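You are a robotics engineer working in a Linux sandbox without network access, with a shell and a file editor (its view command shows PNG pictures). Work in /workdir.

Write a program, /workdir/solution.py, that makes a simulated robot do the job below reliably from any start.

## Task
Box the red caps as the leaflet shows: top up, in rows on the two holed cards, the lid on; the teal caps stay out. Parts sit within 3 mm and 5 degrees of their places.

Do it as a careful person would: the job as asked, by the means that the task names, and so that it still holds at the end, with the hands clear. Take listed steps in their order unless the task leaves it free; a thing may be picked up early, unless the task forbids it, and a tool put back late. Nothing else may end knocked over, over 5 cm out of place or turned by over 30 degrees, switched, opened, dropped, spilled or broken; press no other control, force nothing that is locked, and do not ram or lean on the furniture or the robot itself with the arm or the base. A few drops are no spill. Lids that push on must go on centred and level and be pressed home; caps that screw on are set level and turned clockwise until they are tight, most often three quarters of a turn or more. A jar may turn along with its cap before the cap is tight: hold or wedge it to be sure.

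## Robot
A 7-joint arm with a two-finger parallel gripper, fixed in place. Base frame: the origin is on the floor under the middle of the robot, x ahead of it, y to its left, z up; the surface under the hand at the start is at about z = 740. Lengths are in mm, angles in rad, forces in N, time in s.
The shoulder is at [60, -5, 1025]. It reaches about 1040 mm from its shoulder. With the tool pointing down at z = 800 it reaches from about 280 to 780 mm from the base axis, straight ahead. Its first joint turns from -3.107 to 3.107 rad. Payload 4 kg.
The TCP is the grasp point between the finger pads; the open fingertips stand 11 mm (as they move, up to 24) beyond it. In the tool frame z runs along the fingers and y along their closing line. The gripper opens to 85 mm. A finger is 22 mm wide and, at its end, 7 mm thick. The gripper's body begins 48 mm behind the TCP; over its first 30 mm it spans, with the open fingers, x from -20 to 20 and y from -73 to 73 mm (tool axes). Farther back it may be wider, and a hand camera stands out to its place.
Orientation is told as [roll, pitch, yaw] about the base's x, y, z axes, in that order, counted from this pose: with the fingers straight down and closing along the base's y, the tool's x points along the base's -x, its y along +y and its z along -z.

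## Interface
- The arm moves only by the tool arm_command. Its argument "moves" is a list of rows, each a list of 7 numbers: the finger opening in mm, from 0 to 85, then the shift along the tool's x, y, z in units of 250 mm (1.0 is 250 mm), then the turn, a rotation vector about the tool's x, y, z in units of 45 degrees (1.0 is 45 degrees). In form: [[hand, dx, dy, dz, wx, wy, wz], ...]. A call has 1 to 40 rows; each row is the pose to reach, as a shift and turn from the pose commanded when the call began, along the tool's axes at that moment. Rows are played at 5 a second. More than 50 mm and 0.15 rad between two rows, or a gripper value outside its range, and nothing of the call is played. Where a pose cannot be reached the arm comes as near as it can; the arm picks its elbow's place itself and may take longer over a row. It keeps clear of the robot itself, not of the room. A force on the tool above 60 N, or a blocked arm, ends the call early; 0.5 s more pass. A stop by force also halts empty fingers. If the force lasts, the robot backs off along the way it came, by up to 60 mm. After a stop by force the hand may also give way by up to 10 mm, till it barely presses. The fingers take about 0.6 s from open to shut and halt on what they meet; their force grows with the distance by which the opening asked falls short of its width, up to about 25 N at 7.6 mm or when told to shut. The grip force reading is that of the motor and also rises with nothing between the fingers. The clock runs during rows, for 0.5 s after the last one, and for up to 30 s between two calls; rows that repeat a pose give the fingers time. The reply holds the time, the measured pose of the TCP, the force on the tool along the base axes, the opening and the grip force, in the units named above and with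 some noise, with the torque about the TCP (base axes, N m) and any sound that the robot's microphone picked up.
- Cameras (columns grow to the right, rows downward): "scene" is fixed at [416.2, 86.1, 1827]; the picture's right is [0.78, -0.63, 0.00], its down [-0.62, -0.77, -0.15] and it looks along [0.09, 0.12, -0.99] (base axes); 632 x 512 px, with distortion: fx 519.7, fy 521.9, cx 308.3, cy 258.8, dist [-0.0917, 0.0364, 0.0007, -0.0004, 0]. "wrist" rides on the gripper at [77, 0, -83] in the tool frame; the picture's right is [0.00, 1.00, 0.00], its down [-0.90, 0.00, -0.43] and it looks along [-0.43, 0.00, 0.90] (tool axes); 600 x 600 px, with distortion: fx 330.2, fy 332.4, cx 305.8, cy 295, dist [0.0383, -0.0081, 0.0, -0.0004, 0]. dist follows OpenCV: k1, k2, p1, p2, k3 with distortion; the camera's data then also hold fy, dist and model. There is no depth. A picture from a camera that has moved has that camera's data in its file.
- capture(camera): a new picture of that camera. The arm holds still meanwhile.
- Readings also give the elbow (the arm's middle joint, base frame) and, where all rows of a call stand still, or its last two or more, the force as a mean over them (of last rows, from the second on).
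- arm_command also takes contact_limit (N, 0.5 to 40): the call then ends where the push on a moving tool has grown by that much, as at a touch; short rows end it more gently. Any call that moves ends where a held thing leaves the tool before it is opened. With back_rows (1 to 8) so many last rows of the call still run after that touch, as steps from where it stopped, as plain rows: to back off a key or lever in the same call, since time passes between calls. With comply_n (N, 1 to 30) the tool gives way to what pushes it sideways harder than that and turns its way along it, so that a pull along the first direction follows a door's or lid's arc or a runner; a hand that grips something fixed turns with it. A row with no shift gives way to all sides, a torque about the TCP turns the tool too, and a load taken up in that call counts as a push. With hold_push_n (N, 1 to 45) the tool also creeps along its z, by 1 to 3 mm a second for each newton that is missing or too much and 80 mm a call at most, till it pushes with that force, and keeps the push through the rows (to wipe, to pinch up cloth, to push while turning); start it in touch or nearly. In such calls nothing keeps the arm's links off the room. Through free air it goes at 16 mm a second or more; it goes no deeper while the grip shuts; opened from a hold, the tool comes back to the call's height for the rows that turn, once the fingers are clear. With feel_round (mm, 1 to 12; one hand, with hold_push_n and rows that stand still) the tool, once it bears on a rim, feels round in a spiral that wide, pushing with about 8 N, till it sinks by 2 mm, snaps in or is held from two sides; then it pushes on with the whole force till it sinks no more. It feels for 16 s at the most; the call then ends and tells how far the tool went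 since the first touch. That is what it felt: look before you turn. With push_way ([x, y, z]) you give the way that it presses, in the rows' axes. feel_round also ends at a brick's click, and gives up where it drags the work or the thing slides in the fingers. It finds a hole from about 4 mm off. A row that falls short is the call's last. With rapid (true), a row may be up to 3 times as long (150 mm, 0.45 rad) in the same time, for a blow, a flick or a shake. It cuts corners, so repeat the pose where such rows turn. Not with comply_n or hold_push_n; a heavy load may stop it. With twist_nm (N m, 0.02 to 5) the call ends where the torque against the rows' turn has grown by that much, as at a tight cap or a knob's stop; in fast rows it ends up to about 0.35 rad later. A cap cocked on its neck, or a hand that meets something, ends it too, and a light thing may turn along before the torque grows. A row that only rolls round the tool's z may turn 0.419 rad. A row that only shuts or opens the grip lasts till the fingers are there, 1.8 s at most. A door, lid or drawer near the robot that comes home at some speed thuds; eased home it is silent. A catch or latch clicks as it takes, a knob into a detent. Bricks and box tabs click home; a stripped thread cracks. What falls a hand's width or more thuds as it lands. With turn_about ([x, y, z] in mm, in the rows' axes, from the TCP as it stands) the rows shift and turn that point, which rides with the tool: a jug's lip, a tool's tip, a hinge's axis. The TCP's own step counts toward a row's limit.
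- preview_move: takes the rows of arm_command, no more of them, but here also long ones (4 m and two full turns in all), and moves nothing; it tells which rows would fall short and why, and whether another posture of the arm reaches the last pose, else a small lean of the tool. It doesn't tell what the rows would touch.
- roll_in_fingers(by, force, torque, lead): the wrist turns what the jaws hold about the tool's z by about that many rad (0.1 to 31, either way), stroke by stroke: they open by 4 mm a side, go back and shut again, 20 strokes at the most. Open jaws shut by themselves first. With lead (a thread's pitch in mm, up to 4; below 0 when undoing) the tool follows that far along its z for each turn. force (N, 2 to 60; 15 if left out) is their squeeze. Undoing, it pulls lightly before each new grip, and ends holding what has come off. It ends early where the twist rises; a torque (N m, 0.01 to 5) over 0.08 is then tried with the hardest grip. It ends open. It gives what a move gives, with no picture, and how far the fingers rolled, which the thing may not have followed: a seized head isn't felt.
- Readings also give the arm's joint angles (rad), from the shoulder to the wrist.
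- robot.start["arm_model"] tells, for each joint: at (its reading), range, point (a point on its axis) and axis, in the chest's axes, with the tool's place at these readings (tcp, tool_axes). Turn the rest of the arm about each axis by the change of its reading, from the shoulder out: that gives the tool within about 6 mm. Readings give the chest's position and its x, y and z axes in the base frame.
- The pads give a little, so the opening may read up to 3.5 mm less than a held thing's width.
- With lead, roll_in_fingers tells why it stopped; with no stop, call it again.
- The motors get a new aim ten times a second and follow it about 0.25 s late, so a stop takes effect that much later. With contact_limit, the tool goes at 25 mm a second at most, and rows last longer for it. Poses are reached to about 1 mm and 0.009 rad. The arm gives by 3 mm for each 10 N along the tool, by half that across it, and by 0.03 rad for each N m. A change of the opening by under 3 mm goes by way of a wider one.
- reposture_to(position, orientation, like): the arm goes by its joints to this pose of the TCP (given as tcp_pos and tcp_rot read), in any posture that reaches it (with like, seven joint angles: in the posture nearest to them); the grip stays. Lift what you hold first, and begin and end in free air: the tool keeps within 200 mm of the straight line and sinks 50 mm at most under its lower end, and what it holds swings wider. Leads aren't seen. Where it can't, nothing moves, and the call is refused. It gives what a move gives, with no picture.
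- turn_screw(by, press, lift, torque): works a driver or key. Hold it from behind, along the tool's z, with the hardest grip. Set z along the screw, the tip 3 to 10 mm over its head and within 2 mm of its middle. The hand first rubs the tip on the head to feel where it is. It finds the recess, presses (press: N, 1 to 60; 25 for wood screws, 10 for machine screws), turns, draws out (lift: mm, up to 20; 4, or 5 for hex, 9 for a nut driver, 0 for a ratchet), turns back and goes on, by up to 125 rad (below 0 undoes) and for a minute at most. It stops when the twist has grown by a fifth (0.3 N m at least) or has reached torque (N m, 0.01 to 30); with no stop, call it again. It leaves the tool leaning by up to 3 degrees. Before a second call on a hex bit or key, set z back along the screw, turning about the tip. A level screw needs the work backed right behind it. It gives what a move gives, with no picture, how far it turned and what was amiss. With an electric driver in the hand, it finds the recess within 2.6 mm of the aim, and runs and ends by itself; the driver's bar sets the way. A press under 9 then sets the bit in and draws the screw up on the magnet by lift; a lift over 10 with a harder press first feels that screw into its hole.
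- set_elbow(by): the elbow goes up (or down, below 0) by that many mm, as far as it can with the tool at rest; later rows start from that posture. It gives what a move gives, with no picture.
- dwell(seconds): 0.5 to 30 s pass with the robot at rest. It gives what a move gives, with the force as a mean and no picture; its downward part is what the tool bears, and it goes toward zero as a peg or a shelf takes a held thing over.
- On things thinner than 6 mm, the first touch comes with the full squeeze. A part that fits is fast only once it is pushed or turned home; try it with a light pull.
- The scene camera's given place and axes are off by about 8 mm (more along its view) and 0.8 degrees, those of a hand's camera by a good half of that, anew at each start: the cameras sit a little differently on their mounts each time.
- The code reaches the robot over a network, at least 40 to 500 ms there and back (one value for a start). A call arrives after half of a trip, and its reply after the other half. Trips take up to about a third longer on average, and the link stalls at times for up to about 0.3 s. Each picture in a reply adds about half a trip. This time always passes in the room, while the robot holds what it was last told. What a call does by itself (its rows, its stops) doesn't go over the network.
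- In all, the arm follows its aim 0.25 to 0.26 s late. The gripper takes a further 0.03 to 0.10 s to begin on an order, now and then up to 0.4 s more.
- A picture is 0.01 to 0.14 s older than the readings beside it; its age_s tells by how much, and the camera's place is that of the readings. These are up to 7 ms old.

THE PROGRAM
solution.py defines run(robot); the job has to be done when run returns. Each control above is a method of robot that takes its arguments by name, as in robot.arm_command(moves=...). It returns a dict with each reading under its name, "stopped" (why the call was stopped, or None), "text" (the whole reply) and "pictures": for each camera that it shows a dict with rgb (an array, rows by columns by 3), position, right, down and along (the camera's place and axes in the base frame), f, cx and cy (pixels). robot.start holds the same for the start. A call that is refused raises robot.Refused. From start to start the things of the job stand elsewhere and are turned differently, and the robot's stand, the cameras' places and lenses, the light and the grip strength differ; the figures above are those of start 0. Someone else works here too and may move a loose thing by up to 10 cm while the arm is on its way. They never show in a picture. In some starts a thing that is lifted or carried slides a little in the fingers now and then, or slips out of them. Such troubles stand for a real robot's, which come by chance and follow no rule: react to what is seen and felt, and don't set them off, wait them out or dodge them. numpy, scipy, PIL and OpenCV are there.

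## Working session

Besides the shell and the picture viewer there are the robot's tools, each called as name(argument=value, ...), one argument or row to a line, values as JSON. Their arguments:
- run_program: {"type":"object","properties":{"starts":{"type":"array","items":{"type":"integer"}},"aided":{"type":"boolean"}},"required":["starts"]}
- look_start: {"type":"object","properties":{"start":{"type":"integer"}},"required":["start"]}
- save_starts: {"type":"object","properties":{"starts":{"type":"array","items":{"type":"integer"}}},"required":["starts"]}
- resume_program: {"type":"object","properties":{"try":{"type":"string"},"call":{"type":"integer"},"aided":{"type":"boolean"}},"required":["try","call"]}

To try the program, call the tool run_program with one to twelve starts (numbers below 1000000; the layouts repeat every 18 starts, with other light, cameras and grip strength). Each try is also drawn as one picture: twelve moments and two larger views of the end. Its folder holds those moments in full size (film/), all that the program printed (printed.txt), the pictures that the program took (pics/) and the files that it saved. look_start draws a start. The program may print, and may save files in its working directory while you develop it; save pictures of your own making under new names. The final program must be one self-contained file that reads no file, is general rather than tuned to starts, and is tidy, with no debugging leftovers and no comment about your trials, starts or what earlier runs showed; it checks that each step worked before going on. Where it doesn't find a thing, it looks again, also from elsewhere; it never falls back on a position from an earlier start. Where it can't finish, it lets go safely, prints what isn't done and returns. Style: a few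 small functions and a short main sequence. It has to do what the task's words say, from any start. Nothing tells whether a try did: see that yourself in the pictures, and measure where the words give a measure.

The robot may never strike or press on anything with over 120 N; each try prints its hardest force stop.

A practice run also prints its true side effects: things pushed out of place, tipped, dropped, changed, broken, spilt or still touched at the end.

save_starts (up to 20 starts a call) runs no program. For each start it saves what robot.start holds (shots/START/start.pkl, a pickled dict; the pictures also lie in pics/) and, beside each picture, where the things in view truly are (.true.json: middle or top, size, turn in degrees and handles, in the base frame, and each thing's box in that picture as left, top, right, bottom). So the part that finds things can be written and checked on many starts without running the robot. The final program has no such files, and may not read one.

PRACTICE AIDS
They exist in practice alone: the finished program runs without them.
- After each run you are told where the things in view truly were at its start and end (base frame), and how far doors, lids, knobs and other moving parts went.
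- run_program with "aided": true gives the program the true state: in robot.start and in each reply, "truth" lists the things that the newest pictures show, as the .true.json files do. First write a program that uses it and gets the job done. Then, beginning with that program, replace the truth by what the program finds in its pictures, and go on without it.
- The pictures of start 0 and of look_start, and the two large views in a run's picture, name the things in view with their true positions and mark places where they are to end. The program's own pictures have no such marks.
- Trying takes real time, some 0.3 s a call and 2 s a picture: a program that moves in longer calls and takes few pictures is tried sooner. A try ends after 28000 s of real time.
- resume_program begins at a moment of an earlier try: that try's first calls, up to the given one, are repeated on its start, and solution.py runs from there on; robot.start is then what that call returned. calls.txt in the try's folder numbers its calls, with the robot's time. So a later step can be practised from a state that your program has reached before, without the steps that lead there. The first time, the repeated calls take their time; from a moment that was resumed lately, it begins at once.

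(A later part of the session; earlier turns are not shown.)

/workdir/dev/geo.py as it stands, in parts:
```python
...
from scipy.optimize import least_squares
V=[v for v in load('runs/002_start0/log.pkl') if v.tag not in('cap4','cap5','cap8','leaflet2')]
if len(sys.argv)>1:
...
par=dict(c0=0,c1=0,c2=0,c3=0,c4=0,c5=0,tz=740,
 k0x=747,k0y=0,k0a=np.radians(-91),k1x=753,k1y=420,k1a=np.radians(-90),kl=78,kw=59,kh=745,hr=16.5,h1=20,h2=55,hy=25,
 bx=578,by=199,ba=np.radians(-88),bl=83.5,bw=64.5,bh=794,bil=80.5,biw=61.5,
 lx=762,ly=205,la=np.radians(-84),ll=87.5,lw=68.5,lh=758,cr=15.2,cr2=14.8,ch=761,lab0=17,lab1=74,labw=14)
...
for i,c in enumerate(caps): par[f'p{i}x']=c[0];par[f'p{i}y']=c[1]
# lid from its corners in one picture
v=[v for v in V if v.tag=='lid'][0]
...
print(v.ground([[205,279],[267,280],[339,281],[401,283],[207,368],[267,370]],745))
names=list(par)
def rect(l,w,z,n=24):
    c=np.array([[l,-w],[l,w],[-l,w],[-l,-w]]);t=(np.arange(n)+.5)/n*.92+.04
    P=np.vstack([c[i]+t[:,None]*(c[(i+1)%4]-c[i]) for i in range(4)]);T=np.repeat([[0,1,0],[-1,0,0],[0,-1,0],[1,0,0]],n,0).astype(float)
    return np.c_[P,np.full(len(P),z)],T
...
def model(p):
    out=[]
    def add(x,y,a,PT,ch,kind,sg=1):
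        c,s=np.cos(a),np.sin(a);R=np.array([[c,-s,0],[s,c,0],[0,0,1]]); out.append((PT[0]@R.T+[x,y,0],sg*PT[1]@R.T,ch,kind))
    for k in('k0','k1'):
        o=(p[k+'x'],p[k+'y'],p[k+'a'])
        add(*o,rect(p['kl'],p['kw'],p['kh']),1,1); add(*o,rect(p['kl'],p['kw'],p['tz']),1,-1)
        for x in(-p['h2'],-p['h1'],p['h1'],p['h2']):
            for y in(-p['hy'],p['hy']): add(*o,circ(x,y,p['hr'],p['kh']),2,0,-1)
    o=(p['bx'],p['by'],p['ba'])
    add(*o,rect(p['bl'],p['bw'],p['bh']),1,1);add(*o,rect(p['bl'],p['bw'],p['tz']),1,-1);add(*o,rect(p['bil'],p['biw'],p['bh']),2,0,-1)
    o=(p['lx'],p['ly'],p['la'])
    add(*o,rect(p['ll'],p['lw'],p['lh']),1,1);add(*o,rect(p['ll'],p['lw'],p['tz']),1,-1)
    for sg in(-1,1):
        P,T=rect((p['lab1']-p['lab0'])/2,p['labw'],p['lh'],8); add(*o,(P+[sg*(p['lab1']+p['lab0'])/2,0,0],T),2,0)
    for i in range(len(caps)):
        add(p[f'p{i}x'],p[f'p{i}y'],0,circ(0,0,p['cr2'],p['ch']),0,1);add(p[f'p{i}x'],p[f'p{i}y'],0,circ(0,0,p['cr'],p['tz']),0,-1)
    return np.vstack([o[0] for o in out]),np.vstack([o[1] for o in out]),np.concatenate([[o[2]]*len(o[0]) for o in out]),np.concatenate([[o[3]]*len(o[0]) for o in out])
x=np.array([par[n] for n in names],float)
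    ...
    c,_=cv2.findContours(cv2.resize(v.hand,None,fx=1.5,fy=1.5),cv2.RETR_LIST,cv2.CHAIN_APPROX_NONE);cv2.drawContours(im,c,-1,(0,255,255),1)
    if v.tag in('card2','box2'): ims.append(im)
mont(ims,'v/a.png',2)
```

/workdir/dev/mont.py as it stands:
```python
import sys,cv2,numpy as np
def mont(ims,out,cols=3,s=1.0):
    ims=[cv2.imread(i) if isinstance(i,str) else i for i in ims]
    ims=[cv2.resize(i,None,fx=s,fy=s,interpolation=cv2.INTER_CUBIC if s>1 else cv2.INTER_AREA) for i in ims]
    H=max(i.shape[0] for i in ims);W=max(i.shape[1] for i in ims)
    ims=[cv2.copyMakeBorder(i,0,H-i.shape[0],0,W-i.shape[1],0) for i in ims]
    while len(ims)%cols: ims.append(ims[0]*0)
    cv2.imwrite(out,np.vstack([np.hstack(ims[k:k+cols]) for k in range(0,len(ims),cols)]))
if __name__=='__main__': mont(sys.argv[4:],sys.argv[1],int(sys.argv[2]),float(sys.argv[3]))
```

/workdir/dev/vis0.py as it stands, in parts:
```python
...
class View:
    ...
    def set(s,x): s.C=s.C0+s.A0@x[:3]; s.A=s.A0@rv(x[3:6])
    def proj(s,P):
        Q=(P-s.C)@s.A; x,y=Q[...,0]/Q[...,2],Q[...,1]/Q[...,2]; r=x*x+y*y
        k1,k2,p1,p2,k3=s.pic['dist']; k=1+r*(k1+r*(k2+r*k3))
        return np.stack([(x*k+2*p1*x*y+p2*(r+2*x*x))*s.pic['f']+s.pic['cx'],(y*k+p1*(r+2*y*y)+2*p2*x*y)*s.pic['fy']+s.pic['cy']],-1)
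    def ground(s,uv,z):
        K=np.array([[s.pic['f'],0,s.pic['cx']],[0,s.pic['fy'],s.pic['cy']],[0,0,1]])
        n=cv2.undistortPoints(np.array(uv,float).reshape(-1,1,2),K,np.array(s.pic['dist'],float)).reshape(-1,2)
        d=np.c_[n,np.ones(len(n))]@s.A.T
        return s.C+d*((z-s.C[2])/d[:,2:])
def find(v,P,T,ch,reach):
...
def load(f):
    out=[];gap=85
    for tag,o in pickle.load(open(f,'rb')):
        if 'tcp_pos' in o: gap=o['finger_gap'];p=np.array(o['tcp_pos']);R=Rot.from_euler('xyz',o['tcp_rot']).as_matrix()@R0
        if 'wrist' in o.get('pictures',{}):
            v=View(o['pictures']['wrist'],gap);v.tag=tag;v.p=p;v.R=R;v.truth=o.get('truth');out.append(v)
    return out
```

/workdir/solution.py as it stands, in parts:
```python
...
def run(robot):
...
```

```bash
cd /workdir; R=$(ls -d runs/* | tail -1); echo $R; grep -E "^(DESC|WALL|FLOOR|wall|floor|stop)" $R/dbg.txt | sed 's/ q \[[^]]*\]//' | cut -c1-260; grep "^v " $R/dbg.txt | sed 's/.* q //'
```

```text
runs/004_start0
DESC [0.4 0.9] [-0.9 -0.4  0.7] [ 0.7 -0.4  0.5] [-0.7 -0.4  0.5] [-0.1  0.5  0.4] [-0.   0.4  0.3] [0.4 0.2 0.2]
DESC [-0.1 -0.5] [0.2 0.5 0.2] [0.1 0.4 0.5] [ 0.9 -0.6  0. ] [ 0.   0.2 -0.1] [-0.8  0.9 -0.2] [-0.4 -0.   0. ]
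DESC [-0.2 -0.2] [-0.2  0.4  0.2] [-0.2 -0.3 -0.3] [ 1.  -0.3  0.4] [-0.   0.6  0.3] [0.1 0.5 0.3] [-0.6 -0.4  0.2]
DESC [ 0.1 -2.7] [ 0.2  1.9 -0.1] [ 0.1  1.1 -0.3] [ 0.4 -0.6 -0.3] [-0.3  0.1  0. ] [-0.2  0.6 -0.4] [-0.3  0.2 -0.5]
DESC [-0.2  0.2] [-0.6 -0.1  0.6] [ 0.8 -0.6  1.3] [-0.1  0.4  0.7] [-0.2  0.4  0.7] [-0.2  0.5  0.7] [-0.3 -0.1  1. ]
DESC [-0.8 -0.5] [ 0.6 -0.4  0.2] [-0.   0.7  0.1] [ 0.1 -0.8  0.7] [-0.2  0.5  0.8] [ 0.7  0.  -0.5] [ 0.4  0.6 -0.1]
DESC [-0.5 -1.1] [0.6 1.1 0.4] [-0.1  0.3 -0.3] [-0.9 -0.5  0. ] [ 0.6 -0.2 -0.1] [ 0.4 -0.2 -0.3] [0.6 1.  0. ]
DESC [-0.6 -1.8] [0.5 2.3 0.2] [-0.3 -0.8  0. ] [-1.2 -0.1  0.1] [0.6 0.1 0. ] [ 0.4 -0.2 -0.1] [0.8 0.5 0.1]
wall t 147.3 err [ 0.5 -0.1  0.2] [ 0.      0.     -0.0021] F [0.3, 0.2, 0.6] gap 31.8 0.0 None []
WALL 786 [613.5 198.9 786.2]
wall t 153.9 err [ 0.1  0.2 -0.1] [ 0.      0.     -0.0001] F [0.5, 0.6, -1.0] gap 31.8 0.0 None []
WALL 781 [613.1 199.2 780.9]
wall t 160.6 err [-2.5 -0.2  0.9] [ 0.0021 -0.0029 -0.0001] F [-0.8, 0.1, 2.5] gap 31.8 0.1 stopped in row 18: the force on the tool changed by as much as was asked; the commanded pose now lies on the row's line, as far along as the tool got []
stopped in row 18: the force on the tool changed by as much as was asked; the commanded pose now lies on the row's line, as far along as the tool got
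WALL 776 [610.5 198.8 776.9]
floor t 163.4 err [0.5 0.4 7.3] [ 0.      0.     -0.0011] F [0.2, -0.1, 0.8] gap 31.8 0.1 stopped in row 5: the force on the tool changed by as much as was asked; the commanded pose now lies on the row's line, as far along as the tool got []
stopped in row 5: the force on the tool changed by as much as was asked; the commanded pose now lies on the row's line, as far along as the tool got
FLOOR [578.5 199.4 767.3] [0.2, -0.1, 0.8]
floor t 164.8 err [0. 0. 0.] [ 0.      0.     -0.0001] F [0.0, 0.2, 0.0] gap 31.8 0.1 None []
FLOOR [578.5 199.4 767.3] [-0.02, 0.1, -0.17]
floor t 166.2 err [0.1 0.1 1. ] [ 0.      0.     -0.0001] F [0.1, -0.3, 3.5] gap 31.8 0.3 None []
FLOOR [578.6 199.5 767.3] [-0.33, 0.01, 1.96]
floor t 167.5 err [0.1 0.1 1.9] [ 0.      0.     -0.0001] F [-0.9, -0.8, 4.3] gap 31.8 0.1 None []
FLOOR [578.6 199.5 767.2] [-0.79, -0.44, 4.1]
[0.586, 0.264, 0.127, 1.471, 0.185, 1.025, -0.532] None []
[0.126, 0.225, 0.159, 1.859, -0.077, 0.627, 0.075] None []
[0.951, 0.616, 0.232, 1.239, 0.199, 0.993, -0.862] None []
[0.049, 0.497, -0.405, 1.585, 0.028, 1.025, 1.154] None []
[1.361, 0.145, 0.459, 2.386, 1.267, 0.496, -2.032] None []
[0.791, 0.552, 0.422, 1.482, -0.052, 1.19, -1.792] None []
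[0.597, 0.567, 0.342, 1.918, -0.278, 0.702, -1.658] None []
[0.29, 0.555, -0.087, 1.902, 0.08, 0.686, -0.424] None []
[-0.007, 0.62, -0.518, 1.892, 0.442, 0.742, 0.808] None []
[-0.031, 0.778, -0.052, 1.499, 0.077, 0.515, -0.058] None []
[0.867, 1.031, 0.393, 1.114, 0.117, 0.564, -0.824] None []
[0.581, 0.96, 0.08, 1.028, -0.07, 1.159, -0.504] None []
[0.258, 0.824, -0.342, 1.461, 0.099, 0.592, 0.518] None []
```

```bash
cd /workdir; python3 - <<'EOF'
s=open('dev/geo.py').read()
s=s.replace("V=[v for v in load('runs/002_start0/log.pkl') if v.tag not in('cap4','cap5','cap8','leaflet2')]","A=load('runs/004_start0/log.pkl');V=A[:15]")
i=s.index('# lid from');j=s.index('names=list(par)')
s=s[:i]+"""par.update(lx=743.3,ly=192,la=np.radians(-84.4),ll=88.4,lw=69.4,lh=759,lab0=15,lab1=77,labw=11,kh=746,h1=20.5,h2=55.5,hy=26,bil=80,biw=61)
G=V[1].ground([[97,240],[230,371],[410,240],[544,371]],750);print(G)
par.update(t0x=G[:2,0].mean(),t0y=G[:2,1].mean(),t0a=0,t1x=G[2:,0].mean(),t1y=G[2:,1].mean(),t1a=0,tl=abs(G[0,0]-G[1,0])/2,tw=abs(G[0,1]-G[1,1])/2,th=750)
"""+s[j:]
s=s.replace("    for i in range(len(caps)):\n        add","    for k in('t0','t1'):\n        P,T=rect(p['tl'],p['tw'],p['th']);m=(np.abs(P[:,:2]).min(1)<65);add(p[k+'x'],p[k+'y'],p[k+'a'],(P[m],T[m]),2,0)\n    for i in range(len(caps)):\n        add")
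s=s.replace("if v.tag in('card2','box2')","if v in (V[1],V[13])")
s+='''
for v in A:
    c=v.R.T@(v.C0-v.p);print(c,end='')
xb=x.copy();ib=[names.index(n) for n in('bx','by','ba')]
for v in A[14:]:
    v.set(x[:6]*[1,1,1,.01,.01,.01])
    for reach in(12,5,2):
        P,T,ch,kind=model(dict(zip(names,xb)));q,n,ok=find(v,P,T,ch,reach);ok&=kind*np.sum(np.c_[T[:,1],-T[:,0]]*(v.C-P)[:,:2],1)<=0
        def res(b):
            y=xb.copy();y[ib]=b;return np.sum((v.proj(model(dict(zip(names,y)))[0][ok])-q[ok])*n[ok],1)
        xb[ib]=least_squares(res,xb[ib],loss='cauchy',f_scale=reach/6).x
    print(v.tag,v.p,xb[ib])
'''
open('dev/geo2.py','w').write(s)
EOF
python3 dev/geo2.py
```

```text
[[ 663.641  483.629  750.   ]
 [ 485.541  303.488  750.   ]
 [ 666.119   55.774  750.   ]
 [ 488.409 -126.595  750.   ]]Traceback (most recent call last):
  File "/workdir/dev/geo2.py", line 59, in <module>
    x=least_squares(res,x,loss='cauchy',f_scale=reach/6,max_nfev=15).x;r=res(x);print(reach,len(r),np.median(np.abs(r)))
      ~~~~~~~~~~~~~^^^^^^^^^^^^^^^^^^^^^^^^^^^^^^^^^^^^^^^^^^^^^^^^^
    return func(*args, **kwargs)
    result = trf(vector_fun.fun, vector_fun.jac, x0, f0, J0, lb, ub, ftol, xtol,
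                 gtol, max_nfev, x_scale, loss_function, tr_solver,
                 tr_options.copy(), verbose, callback=callback_wrapped)
    return trf_no_bounds(
        fun, jac, x0, f0, J0, ftol, xtol, gtol, max_nfev, x_scale,
        loss_function, tr_solver, tr_options, verbose, callback=callback)
    f_new = fun(x_new)
    self._update_fun()
    ~~~~~~~~~~~~~~~~^^
    self.f = self.fun_wrapped(xp_copy(self.x))
             ~~~~~~~~~~~~~~~~^^^^^^^^^^^^^^^^^
    return np.atleast_1d(self.fun(x))
                         ~~~~~~~~^^^
    return self.f(x, *self.args, **self.kwargs)
           ~~~~~~^^^^^^^^^^^^^^^^^^^^^^^^^^^^^^
  File "/workdir/dev/geo2.py", line 57, in res
    v.set(x[:6]*[1,1,1,.01,.01,.01]);r.append(np.sum((v.proj(P[ok])-q)*n,1))
                                                             ~^^^^
IndexError: boolean index did not match indexed array along axis 0; size of axis is 2000 but size of corresponding boolean axis is 1992
```

View /workdir/v/a.png

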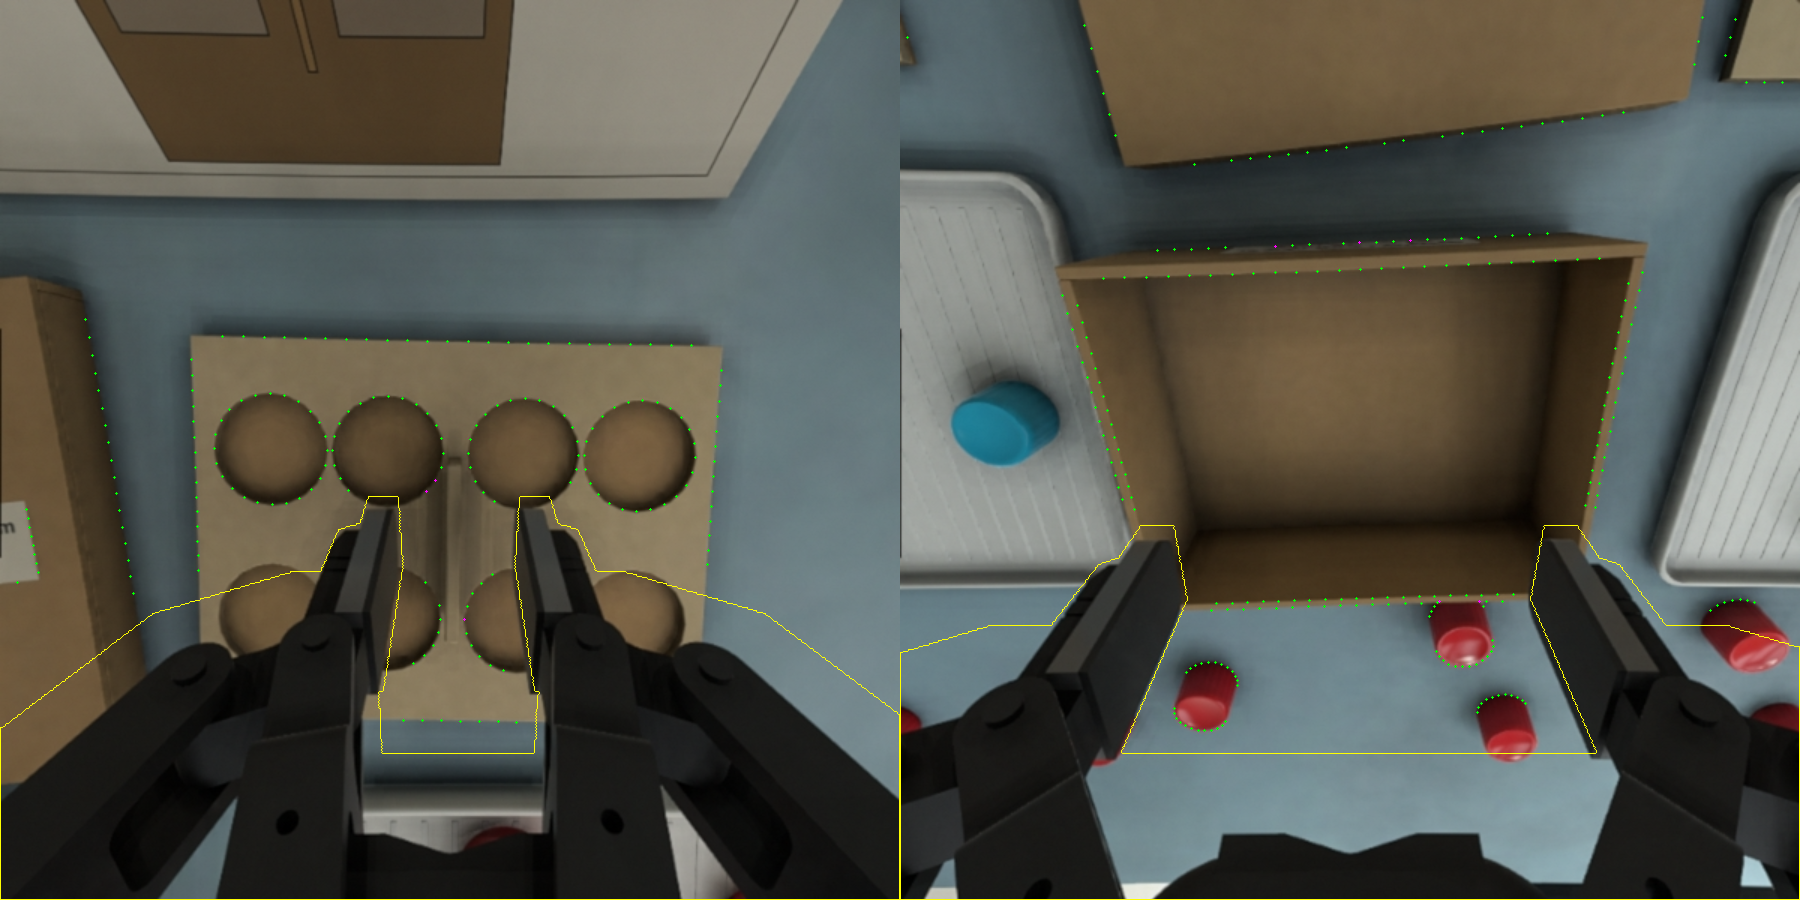

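```bash
cd /workdir; sed -i "s/m=(np.abs(P\[:,:2\]).min(1)<65)/m=(np.abs(rect(90,90,0)[0][:,:2]).min(1)<65)/" dev/geo2.py; python3 dev/geo2.py 2>&1 | cut -c1-1200
```

```text
[[ 663.641  483.629  750.   ]
 [ 485.541  303.488  750.   ]
 [ 666.119   55.774  750.   ]
 [ 488.409 -126.595  750.   ]]
10 7478 0.19637174510551028
8 7469 0.18946725012576546
5 7436 0.17846350221202634
3 7422 0.1731627749795514
2 7394 0.16781032159029458
2 7392 0.16739315384504222
{'c0': 1.45, 'c1': -1.65, 'c2': -0.96, 'c3': -0.53, 'c4': -0.07, 'c5': 0.16, 'tz': 741.14, 'k0x': 747.06, 'k0y': -0.75, 'k0a': -91.06, 'k1x': 752.33, 'k1y': 418.75, 'k1a': -89.69, 'kl': 77.95, 'kw': 58.95, 'kh': 746.87, 'hr': 16.72, 'h1': 20.51, 'h2': 55.49, 'hy': 26.02, 'bx': 577.69, 'by': 197.78, 'ba': -87.89, 'bl': 83.48, 'bw': 64.5, 'bh': 794.36, 'bil': 80.07, 'biw': 61.05, 'lx': 743.18, 'ly': 191.53, 'la': -84.43, 'll': 88.35, 'lw': 69.08, 'lh': 759.94, 'cr': 15.2, 'cr2': 14.55, 'ch': 760.3, 'lab0': 14.99, 'lab1': 77.11, 'labw': 11.05, 'p0x': 405.93, 'p0y': 283.58, 'p1x': 454.11, 'p1y': 144.16, 'p2x': 377.05, 'p2y': 347.7, 'p3x': 376.03, 'p3y': 474.08, 'p4x': 634.99, 'p4y': 559.62, 'p5x': 518.53, 'p5y': 505.46, 'p6x': 873.37, 'p6y': 417.71, 'p7x': 374.78, 'p7y': -51.37, 'p8x': 452.14, 'p8y': -2.18, 'p9x': 378.33, 'p9y': 111.16, 'p10x': 8230438.25, 'p10y': 83842572.41, 't0x': 574.74, 't0y': 393.93, 't0a': -0.07, 't1x': 574.71, 't1y': -36.27, 't1a': 0.06, 'tl': 88.98, 'tw': 88.7, 'th': 752.02}
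[[406.0, 285.0, 750.0], [454.0, 145.0, 750.0], [377.0, 349.0, 750.0], [377.0, 475.0, 750.0], [636.0, 561.0, 750.0], [519.0, 506.0, 750.0], [874.0, 419.0, 750.0], [375.0, -50.0, 750.0], [453.0, -1.0, 750.0], [379.0, 112.0, 750.0], [411.0, -160.0, 750.0]]
start 702 0.16 [0.181 0.112]
v 1202 0.15 [-0.156  0.092]
v 694 0.12 [-0.017  0.013]
v 732 0.21 [-0.08  -0.163]
v 503 0.17 [-0.223 -0.141]
v 1094 0.18 [ 0.179 -0.014]
v 529 0.13 [0.082 0.088]
v 122 0.3 [-0.458  0.109]
v 172 0.24 [-0.1   -0.168]
v 118 0.22 [-0.162 -0.105]
v 352 0.16 [ 0.024 -0.167]
v 341 0.16 [0.109 0.153]
v 201 0.35 [-0.212  0.121]
v 321 0.13 [0.093 0.103]
box 309 0.29 [-0.254  0.047]
[ 77.333  -0.5   -83.355][ 76.616   0.523 -83.488][ 76.484   0.523 -83.44 ][ 76.574   0.723 -83.398][ 76.489  -0.3   -83.475][ 76.94    0.33  -83.474][ 77.411   0.381 -83.318][ 77.332   0.46  -83.094][ 76.167   0.554 -83.346][ 76.198  -0.918 -83.403][ 76.635   0.55  -83.649][ 76.711   0.306 -83.377][ 76.233   0.656 -83.551][ 76.512  -0.337 -83.498][ 76.555  -0.237 -83.1  ][ 76.167  -0.803 -83.4  ][ 76.355  -0.244 -83.3  ][ 76.328  -0.201 -83.148][ 76.262  -0.447 -83.3  ]box [577.3 199.4 860.6] [577.828 197.881  -1.534]
wall [613.5 198.9 786.2] [576.959 197.854  -1.538]
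wall [613.1 199.2 780.9] [555.609 197.153  -1.536]
wall [610.5 198.8 776.9] [498.022 196.212  -1.552]
box [578.5 199.  859.6] [440.942 208.497  -1.84 ]
```

```bash
cd /workdir; mkdir -p src; cat > src/1_parts.py <<'EOF'
"""Boxes the red caps: card, two rows of caps, card, two rows of caps, lid.

Things are measured by fitting their edges in the hand camera's pictures.
Lengths are in mm, angles in rad, poses in the base frame.
"""
from collections import namedtuple

import cv2
import numpy as np
from scipy.spatial.transform import Rotation

UP = np.array([0.0, 0.0, 1.0])
DOWN_AXES = np.diag([-1.0, 1.0, -1.0])
RED, BROWN, LIGHT = range(3)            # picture channels in which edges are sought

# The robot.
SHOULDER = np.array([60.0, 0.0, 1025.0])
WRIST_TO_TCP = 309.0
CAMERA_AT = np.array([77.0, 0.0, -83.3])
CAMERA_AXES = np.array([[0, 1, 0], [-0.903, 0, -0.4296], [-0.4296, 0, 0.903]]).T
WORKSPACE = np.array([[200.0, -700.0], [980.0, 900.0]])
NOMINAL_TABLE = 740.0

# The parts. Each has its origin in the middle of its underside and x along its length.
CAP_RADIUS, CAP_HEIGHT = 15.25, 21.0
CARD_FACE, HOLE_FLOOR, HOLE_RADIUS = 6.0, 3.0, 16.7
HOLE_XS, HOLE_Y = (-55.5, -20.5, 20.5, 55.5), 26.0
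WALL, RIM = 3.5, 54.0
OPENING = (80.0, 61.0)
LID_FACE = 19.0
FIN_HEIGHT = 17.0
TRAY_FLOOR = 4.0


class Trouble(Exception):
    """The job cannot go on."""


# ---------------------------------------------------------------- geometry

def turn(vector):
    return Rotation.from_rotvec(vector).as_matrix()


def rotvec(matrix):
    return Rotation.from_matrix(matrix).as_rotvec()


def unit(v):
    return v / (np.linalg.norm(v, axis=-1, keepdims=True) + 1e-12)


def wrap(angle):
    return (angle + np.pi) % (2 * np.pi) - np.pi


def bearing(v):
    return np.arctan2(v[1], v[0])


def apart(a, b):
    """The distance of two points as seen from above."""
    return np.hypot(a[0] - b[0], a[1] - b[1])


class Pose(namedtuple("Pose", "p R")):
    def __matmul__(self, other):
        return Pose(self.p + self.R @ other.p, self.R @ other.R)

    def inverse(self):
        return Pose(-self.R.T @ self.p, self.R.T)

    def points(self, local):
        return self.p + np.asarray(local, float) @ self.R.T

    def shifted(self, by):
        return Pose(self.p + by, self.R)

    def tilt(self):
        return np.arccos(np.clip(self.R[2, 2], -1, 1))


def flat(p, yaw=0.0):
    return Pose(np.array(p, float), turn(yaw * UP))


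def hand_axes(heading, lean=0.0):
    """Tool axes with the camera on the heading's side and the fingers leaning that way."""
    return turn((heading + np.pi) * UP) @ turn([0, lean, 0]) @ DOWN_AXES


def heading_of(R):
    return bearing(R[:, 1]) + np.pi / 2


def rectangle(a, b, z, x=0.0):
    return np.array([[x + a, -b, z], [x + a, b, z], [x - a, b, z], [x - a, -b, z]], float)


def circle(r, z, x=0.0, y=0.0, n=32):
    t = np.arange(n) * 2 * np.pi / n
    return np.c_[x + r * np.cos(t), y + r * np.sin(t), np.full(n, z)]


def block(a, b, height):
    return np.vstack([rectangle(a, b, 0), rectangle(a, b, height)])


def along_loop(loop, spacing):
    """Points spread evenly along a closed polygon, and its direction at each."""
    steps = np.roll(loop, -1, 0) - loop
    lengths = np.linalg.norm(steps, axis=1)
    ends = np.cumsum(lengths)
    s = np.arange(spacing / 2, ends[-1], spacing)
    i = np.searchsorted(ends, s)
    return loop[i] + steps[i] * (1 - (ends[i] - s) / lengths[i])[:, None], unit(steps[i])


# A shape has a convex body, whose outline shows in one channel, and loops drawn on its
# top. Seen from above, a loop has its lighter side on the left.
Shape = namedtuple("Shape", "name body channel loops top")
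HOLES = [(x, y) for y in (-HOLE_Y, HOLE_Y) for x in HOLE_XS]
CAP = Shape("cap", np.vstack([circle(15.2, 0), circle(15.2, 18.5), circle(14.7, 19.9),
                              circle(13.4, 20.7)]), RED, [], CAP_HEIGHT)
CARD = Shape("card", block(78, 59, CARD_FACE), BROWN,
             [circle(HOLE_RADIUS, CARD_FACE, x, y)[::-1] for x, y in HOLES], CARD_FACE)
CARTON = Shape("carton", block(83.5, 64.5, RIM), BROWN, [rectangle(*OPENING, RIM)[::-1]], RIM)
LID = Shape("lid", block(88.4, 69.3, LID_FACE), BROWN,
            [rectangle(31, 11, LID_FACE, x) for x in (-46, 46)], LID_FACE)
TRAY = Shape("tray", block(89, 89, 12), BROWN, [rectangle(89, 89, 12)], 12.0)


class Thing:
    def __init__(self, shape, pose):
        self.shape, self.pose = shape, pose

    def body(self):
        return self.pose.points(self.shape.body)

    def middle(self):
        return self.pose.points([0, 0, self.shape.top / 2])


def fingertip(gap):
    """How far the fingertips stand beyond the TCP at this opening."""
    return np.sqrt(57.5 ** 2 - (gap / 2 - 5.7) ** 2) - 33.2


def hand_blocks(gap):
    """The gripper as convex blocks in the tool frame."""
    g, t = gap / 2, fingertip(gap)
    profiles = [(11, [(g, t), (g + 7.5, t), (g + 7.5, t - 38), (g, t - 38)]),
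                (8, [(g + 7, t - 6), (g + 12, t - 10), (g + 15, t - 38), (g + 7, t - 38)]),
                (8, [(g + 15, t - 37), (g + 31, t - 46), (68, -70), (g + 15, -70)]),
                (19, [(g + 1, t - 44), (g + 13, t - 44), (24, -72), (6, -72)]),
                (20, [(0, -56), (30, -56), (40, -75), (0, -75)])]
    return [np.array([(x, side * y, z) for x in (-half, half) for y, z in profile], float)
            for half, profile in profiles for side in (-1, 1)]


EOF
cat > src/2_vision.py <<'EOF'
# ---------------------------------------------------------------- pictures

class View:
    """A picture of the hand camera. `mount` is the camera's error on its mount."""

    def __init__(self, picture, tcp, gap, mount):
        axes = np.array([picture["right"], picture["down"], picture["along"]]).T
        axes = Rotation.from_matrix(axes).as_matrix()
        self.given = Pose(tcp + axes @ CAMERA_AXES.T @ CAMERA_AT, axes)
        self.hand = Pose(tcp, Rotation.from_matrix(axes @ CAMERA_AXES.T).as_matrix())
        self.mount = mount
        self.focal = np.array([picture["f"], picture.get("fy", picture["f"])])
        self.centre = np.array([picture["cx"], picture["cy"]])
        self.dist = np.array(picture.get("dist", np.zeros(5)), float)
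        self.rgb = picture["rgb"].astype(np.float32)
        r, g, b = cv2.split(self.rgb)
        self.channels = np.dstack([r - g, r - b, (r + g + b) / 3])
        r, g, b = cv2.split(cv2.GaussianBlur(self.rgb, (0, 0), 0.8))
        self.red = (r - g > 0.45 * (r + 10)) & (r - b > 0.38 * (r + 10)) & (g - b < 0.25 * r)
        self.teal = (b - r > 0.62 * (b + 10)) & (g - r > 0.5 * (g + 10))
        self.free = np.zeros(r.shape, bool)
        self.free[4:-4, 4:-4] = True
        for corners in hand_blocks(gap):
            self.free &= ~self.covered(self.hand.points(corners), 9)

    @property
    def camera(self):
        return self.given @ Pose(self.mount[:3], turn(self.mount[3:]))

    def project(self, points):
        q = self.camera.inverse().points(points)
        x, y = np.moveaxis(np.clip(q[..., :2] / np.maximum(q[..., 2:], 1), -1.6, 1.6), -1, 0)
        k1, k2, p1, p2, k3 = self.dist
        rr = x * x + y * y
        k = 1 + rr * (k1 + rr * (k2 + rr * k3))
        bent = np.stack([x * k + 2 * p1 * x * y + p2 * (rr + 2 * x * x),
                         y * k + 2 * p2 * x * y + p1 * (rr + 2 * y * y)], -1)
        return bent * self.focal + self.centre

    def on_plane(self, pixel, z):
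        lens = np.array([[self.focal[0], 0, self.centre[0]], [0, self.focal[1], self.centre[1]], [0, 0, 1]])
        xy = cv2.undistortPoints(np.array([[pixel]], float), lens, self.dist).ravel()
        camera = self.camera
        ray = camera.R @ [xy[0], xy[1], 1]
        return camera.p + ray * (z - camera.p[2]) / min(ray[2], -1e-3)

    def covered(self, corners, margin=0):
        """The pixels that a convex body covers."""
        mask = np.zeros(self.rgb.shape[:2], np.uint8)
        cv2.fillConvexPoly(mask, cv2.convexHull(np.round(self.project(corners)).astype(np.int32)), 1)
        return grown(mask, margin)

    def outline(self, corners):
        """Those corners of a convex body that make its outline."""
        q = self.camera.inverse().points(corners)
        xy = (q[:, :2] / np.maximum(q[:, 2:], 1)).astype(np.float32)
        return corners[cv2.convexHull(xy, clockwise=True, returnPoints=False).ravel()]


def grown(mask, margin):
    kernel = np.ones((2 * abs(margin) + 1,) * 2, np.uint8)
    return (cv2.dilate if margin > 0 else cv2.erode)(mask.astype(np.uint8), kernel) > 0


def sample(image, pixels, mode=cv2.INTER_LINEAR):
    return cv2.remap(image, pixels[..., 0].astype(np.float32), pixels[..., 1].astype(np.float32), mode)


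Edges = namedtuple("Edges", "points slopes misses found on_loop")


def match_edges(view, thing, reach, mask=None, outline=True):
    """Seeks the thing's edges up to `reach` pixels from where its pose puts them."""
    spacing = 1.5 if thing.shape is CAP else 4.0
    parts = [(thing.pose.points(loop), LIGHT) for loop in thing.shape.loops]
    if outline:
        parts.append((view.outline(thing.body()), thing.shape.channel))
    runs = [along_loop(loop, spacing) for loop, _ in parts]
    points, ways = (np.vstack(column) for column in zip(*runs))
    channel = np.concatenate([np.full(len(run[0]), c) for run, (_, c) in zip(runs, parts)])
    pixels = view.project(points)
    usable = view.free if mask is None else view.free & mask
    seen = sample(usable.astype(np.uint8), pixels[None], cv2.INTER_NEAREST)[0] > 0
    points, ways, channel, pixels = points[seen], ways[seen], channel[seen], pixels[seen]
    if not len(points):
        return Edges(points, points, np.zeros(0), np.zeros(0, bool), np.zeros(0, bool))
    jacobian = (view.project(points[:, None] + 0.1 * np.eye(3)) - pixels[:, None]) / 0.1
    tangent = unit(np.einsum("nk,nkj->nj", ways, jacobian))
    normal = np.c_[-tangent[:, 1], tangent[:, 0]]
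    steps = np.arange(-reach - 1.5, reach + 1.6, 0.5)
    lines = pixels[:, None] + normal[:, None] * steps[:, None]
    rows = np.arange(len(points))
    profile = sum(sample(view.channels, lines + k * tangent[:, None], cv2.INTER_CUBIC)
                  for k in (-1, 0, 1))[rows, :, channel] / 3
    fall, steps = profile[:, :-4] - profile[:, 4:], steps[2:-2]
    best = (fall * (1 - 0.4 * (steps / (reach + 1)) ** 2))[:, 1:-1].argmax(1) + 1
    a, b, c = (fall[rows, best + k] for k in (-1, 0, 1))
    peak = np.clip(0.25 * (a - c) / np.minimum(a - 2 * b + c, -1e-6), -1, 1)
    found = (b > np.where(channel == RED, 18, 6)) & (np.abs(peak) < 0.6)
    return Edges(points, np.einsum("nkj,nj->nk", jacobian, normal), steps[best] + peak, found, channel == LIGHT)


def fit(things, views, slack, reaches=(8, 4, 2, 2), axes=np.eye(3), calibrate=False, **where):
    """Moves the things, and with `calibrate` the camera's mount, till their edges match.

    `slack` is how far a thing may be off, as three shifts and three turns along `axes`.
    """
    size = 6 * len(things) + 6
    basis = np.kron(np.eye(2), axes)
    prior = np.r_[np.tile(slack, len(things)), np.repeat([5, 0.01] if calibrate else [1e-6, 1e-8], 3)] ** -2.0
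    moved = np.zeros(size)
    for reach in reaches:
        terms = []
        for i, thing in enumerate(things):
            for view in views:
                e = match_edges(view, thing, reach, **where)
                points, slopes, camera = e.points[e.found], e.slopes[e.found], view.camera
                rows = np.hstack([np.c_[slopes, np.cross(points - thing.pose.p, slopes)] @ basis,
                                  -slopes @ camera.R, -np.cross(points - camera.p, slopes) @ camera.R])
                terms.append((np.r_[6 * i:6 * i + 6, size - 6:size], rows, e.misses[e.found]))
        step = np.zeros(size)
        for scale in np.geomspace(reach, max(reach / 5, 0.4), 6):
            lhs, rhs = np.diag(prior), -prior * moved
            for index, rows, misses in terms:
                weighted = rows.T / (1 + ((rows @ step[index] - misses) / scale) ** 2) ** 2
                lhs[np.ix_(index, index)] += weighted @ rows
                rhs[index] += weighted @ misses
            step = np.linalg.solve(lhs, rhs)
        moved += step
        for i, thing in enumerate(things):
            change = basis @ step[6 * i:6 * i + 6]
            thing.pose = Pose(thing.pose.p + change[:3], turn(change[3:]) @ thing.pose.R)
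        if calibrate:
            views[0].mount += step[-6:]


def agreement(thing, views, **where):
    """The share of the thing's edges in view that lie where its pose puts them."""
    edges = [match_edges(view, thing, 2, **where) for view in views]
    good = np.concatenate([e.found & (np.abs(e.misses) < 1.0) for e in edges])
    on_loop = np.concatenate([e.on_loop for e in edges])
    if len(good) < 15 or (thing.shape.loops and on_loop.sum() < 10):
        return 0.0
    return min(good.mean(), good[on_loop].mean()) if thing.shape.loops else good.mean()


def cap_spots(view, colour, z):
    """The places, at height z, of the patches of a colour that are as wide as a cap."""
    contours, _ = cv2.findContours(colour.astype(np.uint8), cv2.RETR_CCOMP, cv2.CHAIN_APPROX_SIMPLE)
    solid = colour.astype(np.uint8)
    cv2.drawContours(solid, [c for c in contours if cv2.contourArea(c) < 400], -1, 1, -1)
    depth = cv2.GaussianBlur(cv2.distanceTransform(solid, cv2.DIST_L2, 5), (0, 0), 1.5)
    peaks = np.argwhere((depth >= cv2.dilate(depth, np.ones((7, 7)))) & (depth > 3) & view.free)
    spots = []
    for row, column in sorted(peaks, key=lambda rc: -depth[rc[0], rc[1]]):
        spot = view.on_plane((column, row), z)
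        radius = (depth[row, column] + 1) * view.camera.inverse().points(spot)[2] / view.focal[0]
        within = np.all(spot[:2] > WORKSPACE[0]) and np.all(spot[:2] < WORKSPACE[1])
        if within and 8.5 < radius < 24 and all(apart(spot, s) > 22 for s in spots):
            spots.append(spot)
    return spots


def edge_map(views, z, cell):
    """The direction of the brown and the light edges, as seen from above on the plane z."""
    x, y = np.meshgrid(*(np.arange(lo, hi, cell) for lo, hi in WORKSPACE.T))
    field, count = np.zeros(x.shape + (2, 2), np.float32), np.zeros(x.shape, np.float32)
    for view in views:
        pixels = view.project(np.dstack([x, y, np.full(x.shape, z)]))
        image = cv2.GaussianBlur(sample(view.channels, pixels)[..., 1:], (0, 0), 0.7)
        seen = grown(sample(view.free.astype(np.uint8), pixels, cv2.INTER_NEAREST), -2)
        slope = np.stack(np.gradient(image, axis=(1, 0)), -1)
        field += seen[..., None, None] * slope / (np.linalg.norm(slope, axis=-1, keepdims=True) + 4)
        count += seen
    return field.reshape(x.shape + (4,)) / np.maximum(count, 1)[..., None]


def search(shape, views, z, tries=8, cell=2.5, half=52):
    """All things of a shape that the views show lying at height z, the surest first."""
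    field = np.pad(edge_map(views, z + shape.top, cell), ((half, half), (half, half), (0, 0)))
    yaws, scores = np.radians(np.arange(0, 180, 3)), []
    for yaw in yaws:
        pattern = np.zeros((2 * half + 1, 2 * half + 1, 4), np.float32)
        for k, loops in ((0, [shape.body[-4:]]), (2, shape.loops)):
            points, ways = (np.vstack(c) @ turn(yaw * UP).T for c in zip(*(along_loop(p, cell) for p in loops)))
            column, row = (np.round(points[:, :2] / cell).astype(int) + half).T
            pattern[row, column, k:k + 2] = np.c_[-ways[:, 1], ways[:, 0]] / len(points)
        scores.append(cv2.matchTemplate(field, pattern, cv2.TM_CCORR))
    best, best_yaw = np.max(scores, 0), yaws[np.argmax(scores, 0)]
    found = []
    for _ in range(tries):
        row, column = np.unravel_index(best.argmax(), best.shape)
        cv2.circle(best, (int(column), int(row)), int(40 / cell), -1, -1)
        thing = Thing(shape, flat([*(WORKSPACE[0] + cell * np.array([column, row])), z], best_yaw[row, column]))
        fit([thing], views, LYING, (5, 3, 2))
        found.append((agreement(thing, views), thing))
    kept = []
    for score, thing in sorted(found, key=lambda item: -item[0]):
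        if score > 0.5 and all(apart(thing.pose.p, other.pose.p) > 80 for other in kept):
            kept.append(thing)
    return kept


LYING = (20, 20, 0.5, 1e-4, 1e-4, 0.2)
STANDING = (20, 20, 3, 1e-4, 1e-4, 1e-4)


EOF
cat > dev/t2.py <<'EOF'
import pickle,time,sys
exec(open('src/1_parts.py').read()+open('src/2_vision.py').read())
np.set_printoptions(precision=2,suppress=True,linewidth=200)
mount=np.zeros(6);V=[]
for tag,o in pickle.load(open('runs/004_start0/log.pkl','rb')):
    if 'tcp_pos' in o: gap=o['finger_gap'];p=np.array(o['tcp_pos'])
    if 'wrist' in o.get('pictures',{}): V.append(View(o['pictures']['wrist'],p,gap,mount))
t=time.time();S=V[1:7];caps=[]
for v in S[:3]:
    for s in cap_spots(v,v.red,751):
        if all(apart(s,c.pose.p)>22 for c in caps): caps.append(Thing(CAP,flat([s[0],s[1],740])))
    print([s[:2].round() for s in cap_spots(v,v.teal,754)])
fit(caps,S,STANDING,(10,8,5,3,2),calibrate=True);print(time.time()-t,mount[:3],mount[3:]*100)
print([(*c.pose.p.round(1).tolist(),round(float(agreement(c,S)),2)) for c in caps])
T=[]
for sh in (CARTON,CARD,LID,TRAY):
    t=time.time();f=search(sh,S[:3],740);print(sh.name,time.time()-t,[(x.pose.p,np.degrees(bearing(x.pose.R[:,0])).round(1),agreement(x,S).round(2)) for x in f])
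    if sh is not TRAY: T+=f
t=time.time();fit(caps+T,V[1:14],(20,20,3,1e-4,1e-4,.2),(4,3,2,2),calibrate=True);print(time.time()-t,mount[:3],mount[3:]*100)
print([(*c.pose.p.round(1).tolist(),round(float(agreement(c,S)),2)) for c in caps+T])
for v in V[14:]:
    fit(T[:1],[v],LYING,(12,8,4,2));print(v.hand.p,T[0].pose.p,agreement(T[0],[v]))
EOF
python3 dev/t2.py
```

```text
[array([574., 342.])]
[]
[]
1.1284525394439697 [ 1.6  -1.61 -0.89] [-0.49 -0.09  0.  ]
[(874.4, 418.9, 740.1, 1.0), (635.5, 562.0, 738.0, 1.0), (518.5, 506.5, 739.2, 0.85), (643.5, 440.3, 743.3, 0.92), (617.7, -101.9, 744.9, 0.96), (377.0, 348.4, 739.7, 0.99), (637.6, -184.5, 741.5, 0.86), (411.0, -162.3, 739.4, 0.74), (406.0, 284.2, 739.6, 1.0), (378.8, 111.4, 740.2, 0.99), (637.4, -17.0, 743.6, 0.85), (375.4, -51.3, 740.6, 0.99), (452.7, -1.8, 740.2, 0.98), (437.0, -74.7, 740.7, 0.96), (376.1, 474.9, 739.9, 0.99), (454.5, 144.6, 739.6, 0.99)]
carton 5.0593178272247314 [(array([578.23, 198.3 , 740.09]), np.float64(92.3), np.float64(0.99))]
card 5.561346769332886 [(array([747.98,   0.09, 740.75]), np.float64(89.0), np.float64(0.96)), (array([752.94, 419.69, 740.35]), np.float64(90.4), np.float64(0.96))]
lid 6.068692207336426 [(array([744.01, 192.41, 740.3 ]), np.float64(95.7), np.float64(0.91))]
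tray 5.376513957977295 [(array([575.52, -35.5 , 740.24]), np.float64(90.1), np.float64(0.75)), (array([575.09, 394.46, 739.82]), np.float64(90.1), np.float64(0.72))]
2.176783323287964 [ 1.32 -1.77 -0.46] [-0.54 -0.04  0.13]
[(875.0, 418.7, 738.7, 1.0), (635.8, 562.2, 737.0, 1.0), (518.8, 506.6, 739.4, 0.86), (643.3, 440.0, 743.0, 0.95), (617.2, -101.7, 745.0, 0.92), (377.3, 348.6, 739.8, 0.97), (637.3, -184.7, 740.5, 0.92), (410.3, -162.4, 738.7, 0.73), (406.2, 284.4, 739.8, 1.0), (378.8, 111.8, 739.7, 1.0), (636.6, -16.3, 744.2, 0.94), (375.1, -51.1, 740.1, 0.96), (452.7, -1.6, 740.1, 0.98), (436.7, -74.7, 740.3, 0.94), (376.3, 475.2, 739.7, 1.0), (454.6, 144.9, 739.3, 0.97), (578.2, 198.4, 739.5, 0.99), (747.5, 0.1, 740.5, 0.96), (753.0, 419.6, 740.0, 0.96), (743.7, 192.3, 740.2, 0.9)]
[577.3 199.4 860.6] [577.9  198.41 740.01] 0.9767441860465116
[613.5 198.9 786.2] [578.72 198.85 739.39] 0.5975609756097561
[613.1 199.2 780.9] [578.87 198.67 739.46] 0.6
[610.5 198.8 776.9] [580.1  199.08 739.35] 0.5675675675675675
[578.5 199.  859.6] [583.81 198.99 739.86] 0.9624413145539906
```

```bash
cd /workdir; cat > dev/t3.py <<'EOF'
import pickle,time,sys
exec(open('src/1_parts.py').read()+open('src/2_vision.py').read())
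np.set_printoptions(precision=2,suppress=True,linewidth=200)
for i in range(18):
    o=pickle.load(open(f'shots/{i}/start.pkl','rb'));v=View(o['pictures']['wrist'],np.array(o['tcp_pos']),85,np.zeros(6))
    r,g,b=cv2.split(cv2.GaussianBlur(v.rgb,(0,0),1.5))
    t=(np.minimum(b,g*1.2)-r)/(b+10);k=cv2.erode(t,np.ones((9,9)));y,x=np.unravel_index(k.argmax(),k.shape)
    red=(r-g)/(r+10);rm=grown(red>.55,6);tm=grown(t>.5,8)
    print(i,'teal',v.rgb[y,x],k.max().round(2),'other 99.9%',np.percentile(t[~tm],[90,99.9]),'red med',np.median(red[red>.45]).round(2),'other',np.percentile(red[~rm],[99,99.9]),'mean',v.rgb.mean((0,1)),len(cap_spots(v,v.red,751)),len(cap_spots(v,v.teal,751)))
EOF
python3 dev/t3.py
```

```text
0 teal [ 24. 124. 145.] 0.78 other 99.9% [0.19 0.21] red med 0.68 other [0.18 0.21] mean [105.06 109.39 107.09] 8 2
1 teal [ 23. 140. 161.] 0.78 other 99.9% [0.2  0.21] red med 0.74 other [0.16 0.21] mean [ 98.48 108.85 106.48] 13 1
2 teal [ 38. 165. 190.] 0.72 other 99.9% [0.16 0.18] red med 0.72 other [0.2  0.22] mean [124.38 129.62 127.91] 11 2
3 teal [ 15. 119. 137.] 0.82 other 99.9% [0.14 0.17] red med 0.74 other [0.2  0.22] mean [114.83 117.04 111.8 ] 11 2
4 teal [ 48. 142. 167.] 0.68 other 99.9% [0.16 0.18] red med 0.73 other [0.22 0.27] mean [139.15 137.4  137.08] 8 1
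5 teal [ 21. 148. 182.] 0.78 other 99.9% [0.22 0.24] red med 0.74 other [0.19 0.23] mean [118.55 124.14 128.69] 13 2
6 teal [ 22. 136. 157.] 0.77 other 99.9% [0.16 0.18] red med 0.73 other [0.2  0.25] mean [120.22 125.51 122.01] 13 2
7 teal [ 12. 103. 127.] 0.79 other 99.9% [0.23 0.25] red med 0.72 other [0.18 0.22] mean [86.7  92.97 96.74] 14 2
8 teal [ 25. 135. 163.] 0.76 other 99.9% [0.17 0.19] red med 0.74 other [0.22 0.25] mean [104.27 106.16 108.77] 12 2
9 teal [ 23. 135. 163.] 0.77 other 99.9% [0.2  0.22] red med 0.73 other [0.2  0.26] mean [107.46 114.71 117.81] 9 1
10 teal [ 24. 157. 191.] 0.79 other 99.9% [0.21 0.23] red med 0.75 other [0.19 0.2 ] mean [117.65 125.36 130.11] 10 2
11 teal [ 49. 188. 235.] 0.7 other 99.9% [0.25 0.27] red med 0.71 other [0.16 0.18] mean [120.54 129.51 138.24] 13 2
12 teal [ 27. 122. 140.] 0.7 other 99.9% [0.08 0.11] red med 0.73 other [0.24 0.26] mean [123.84 117.84 113.09] 12 2
13 teal [ 28. 151. 181.] 0.74 other 99.9% [0.22 0.24] red med 0.72 other [0.17 0.2 ] mean [119.04 129.65 133.34] 10 2
14 teal [ 21. 175. 202.] 0.84 other 99.9% [0.12 0.14] red med 0.76 other [0.24 0.26] mean [147.88 144.1  139.91] 9 1
15 teal [ 13. 131. 160.] 0.82 other 99.9% [0.2  0.22] red med 0.77 other [0.19 0.23] mean [101.9  105.56 107.7 ] 9 1
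16 teal [ 21. 106. 124.] 0.73 other 99.9% [0.11 0.13] red med 0.73 other [0.23 0.26] mean [109.98 109.86 106.88] 11 2
17 teal [ 32. 172. 206.] 0.8 other 99.9% [0.18 0.21] red med 0.76 other [0.2  0.22] mean [134.02 140.6  144.06] 10 2
```

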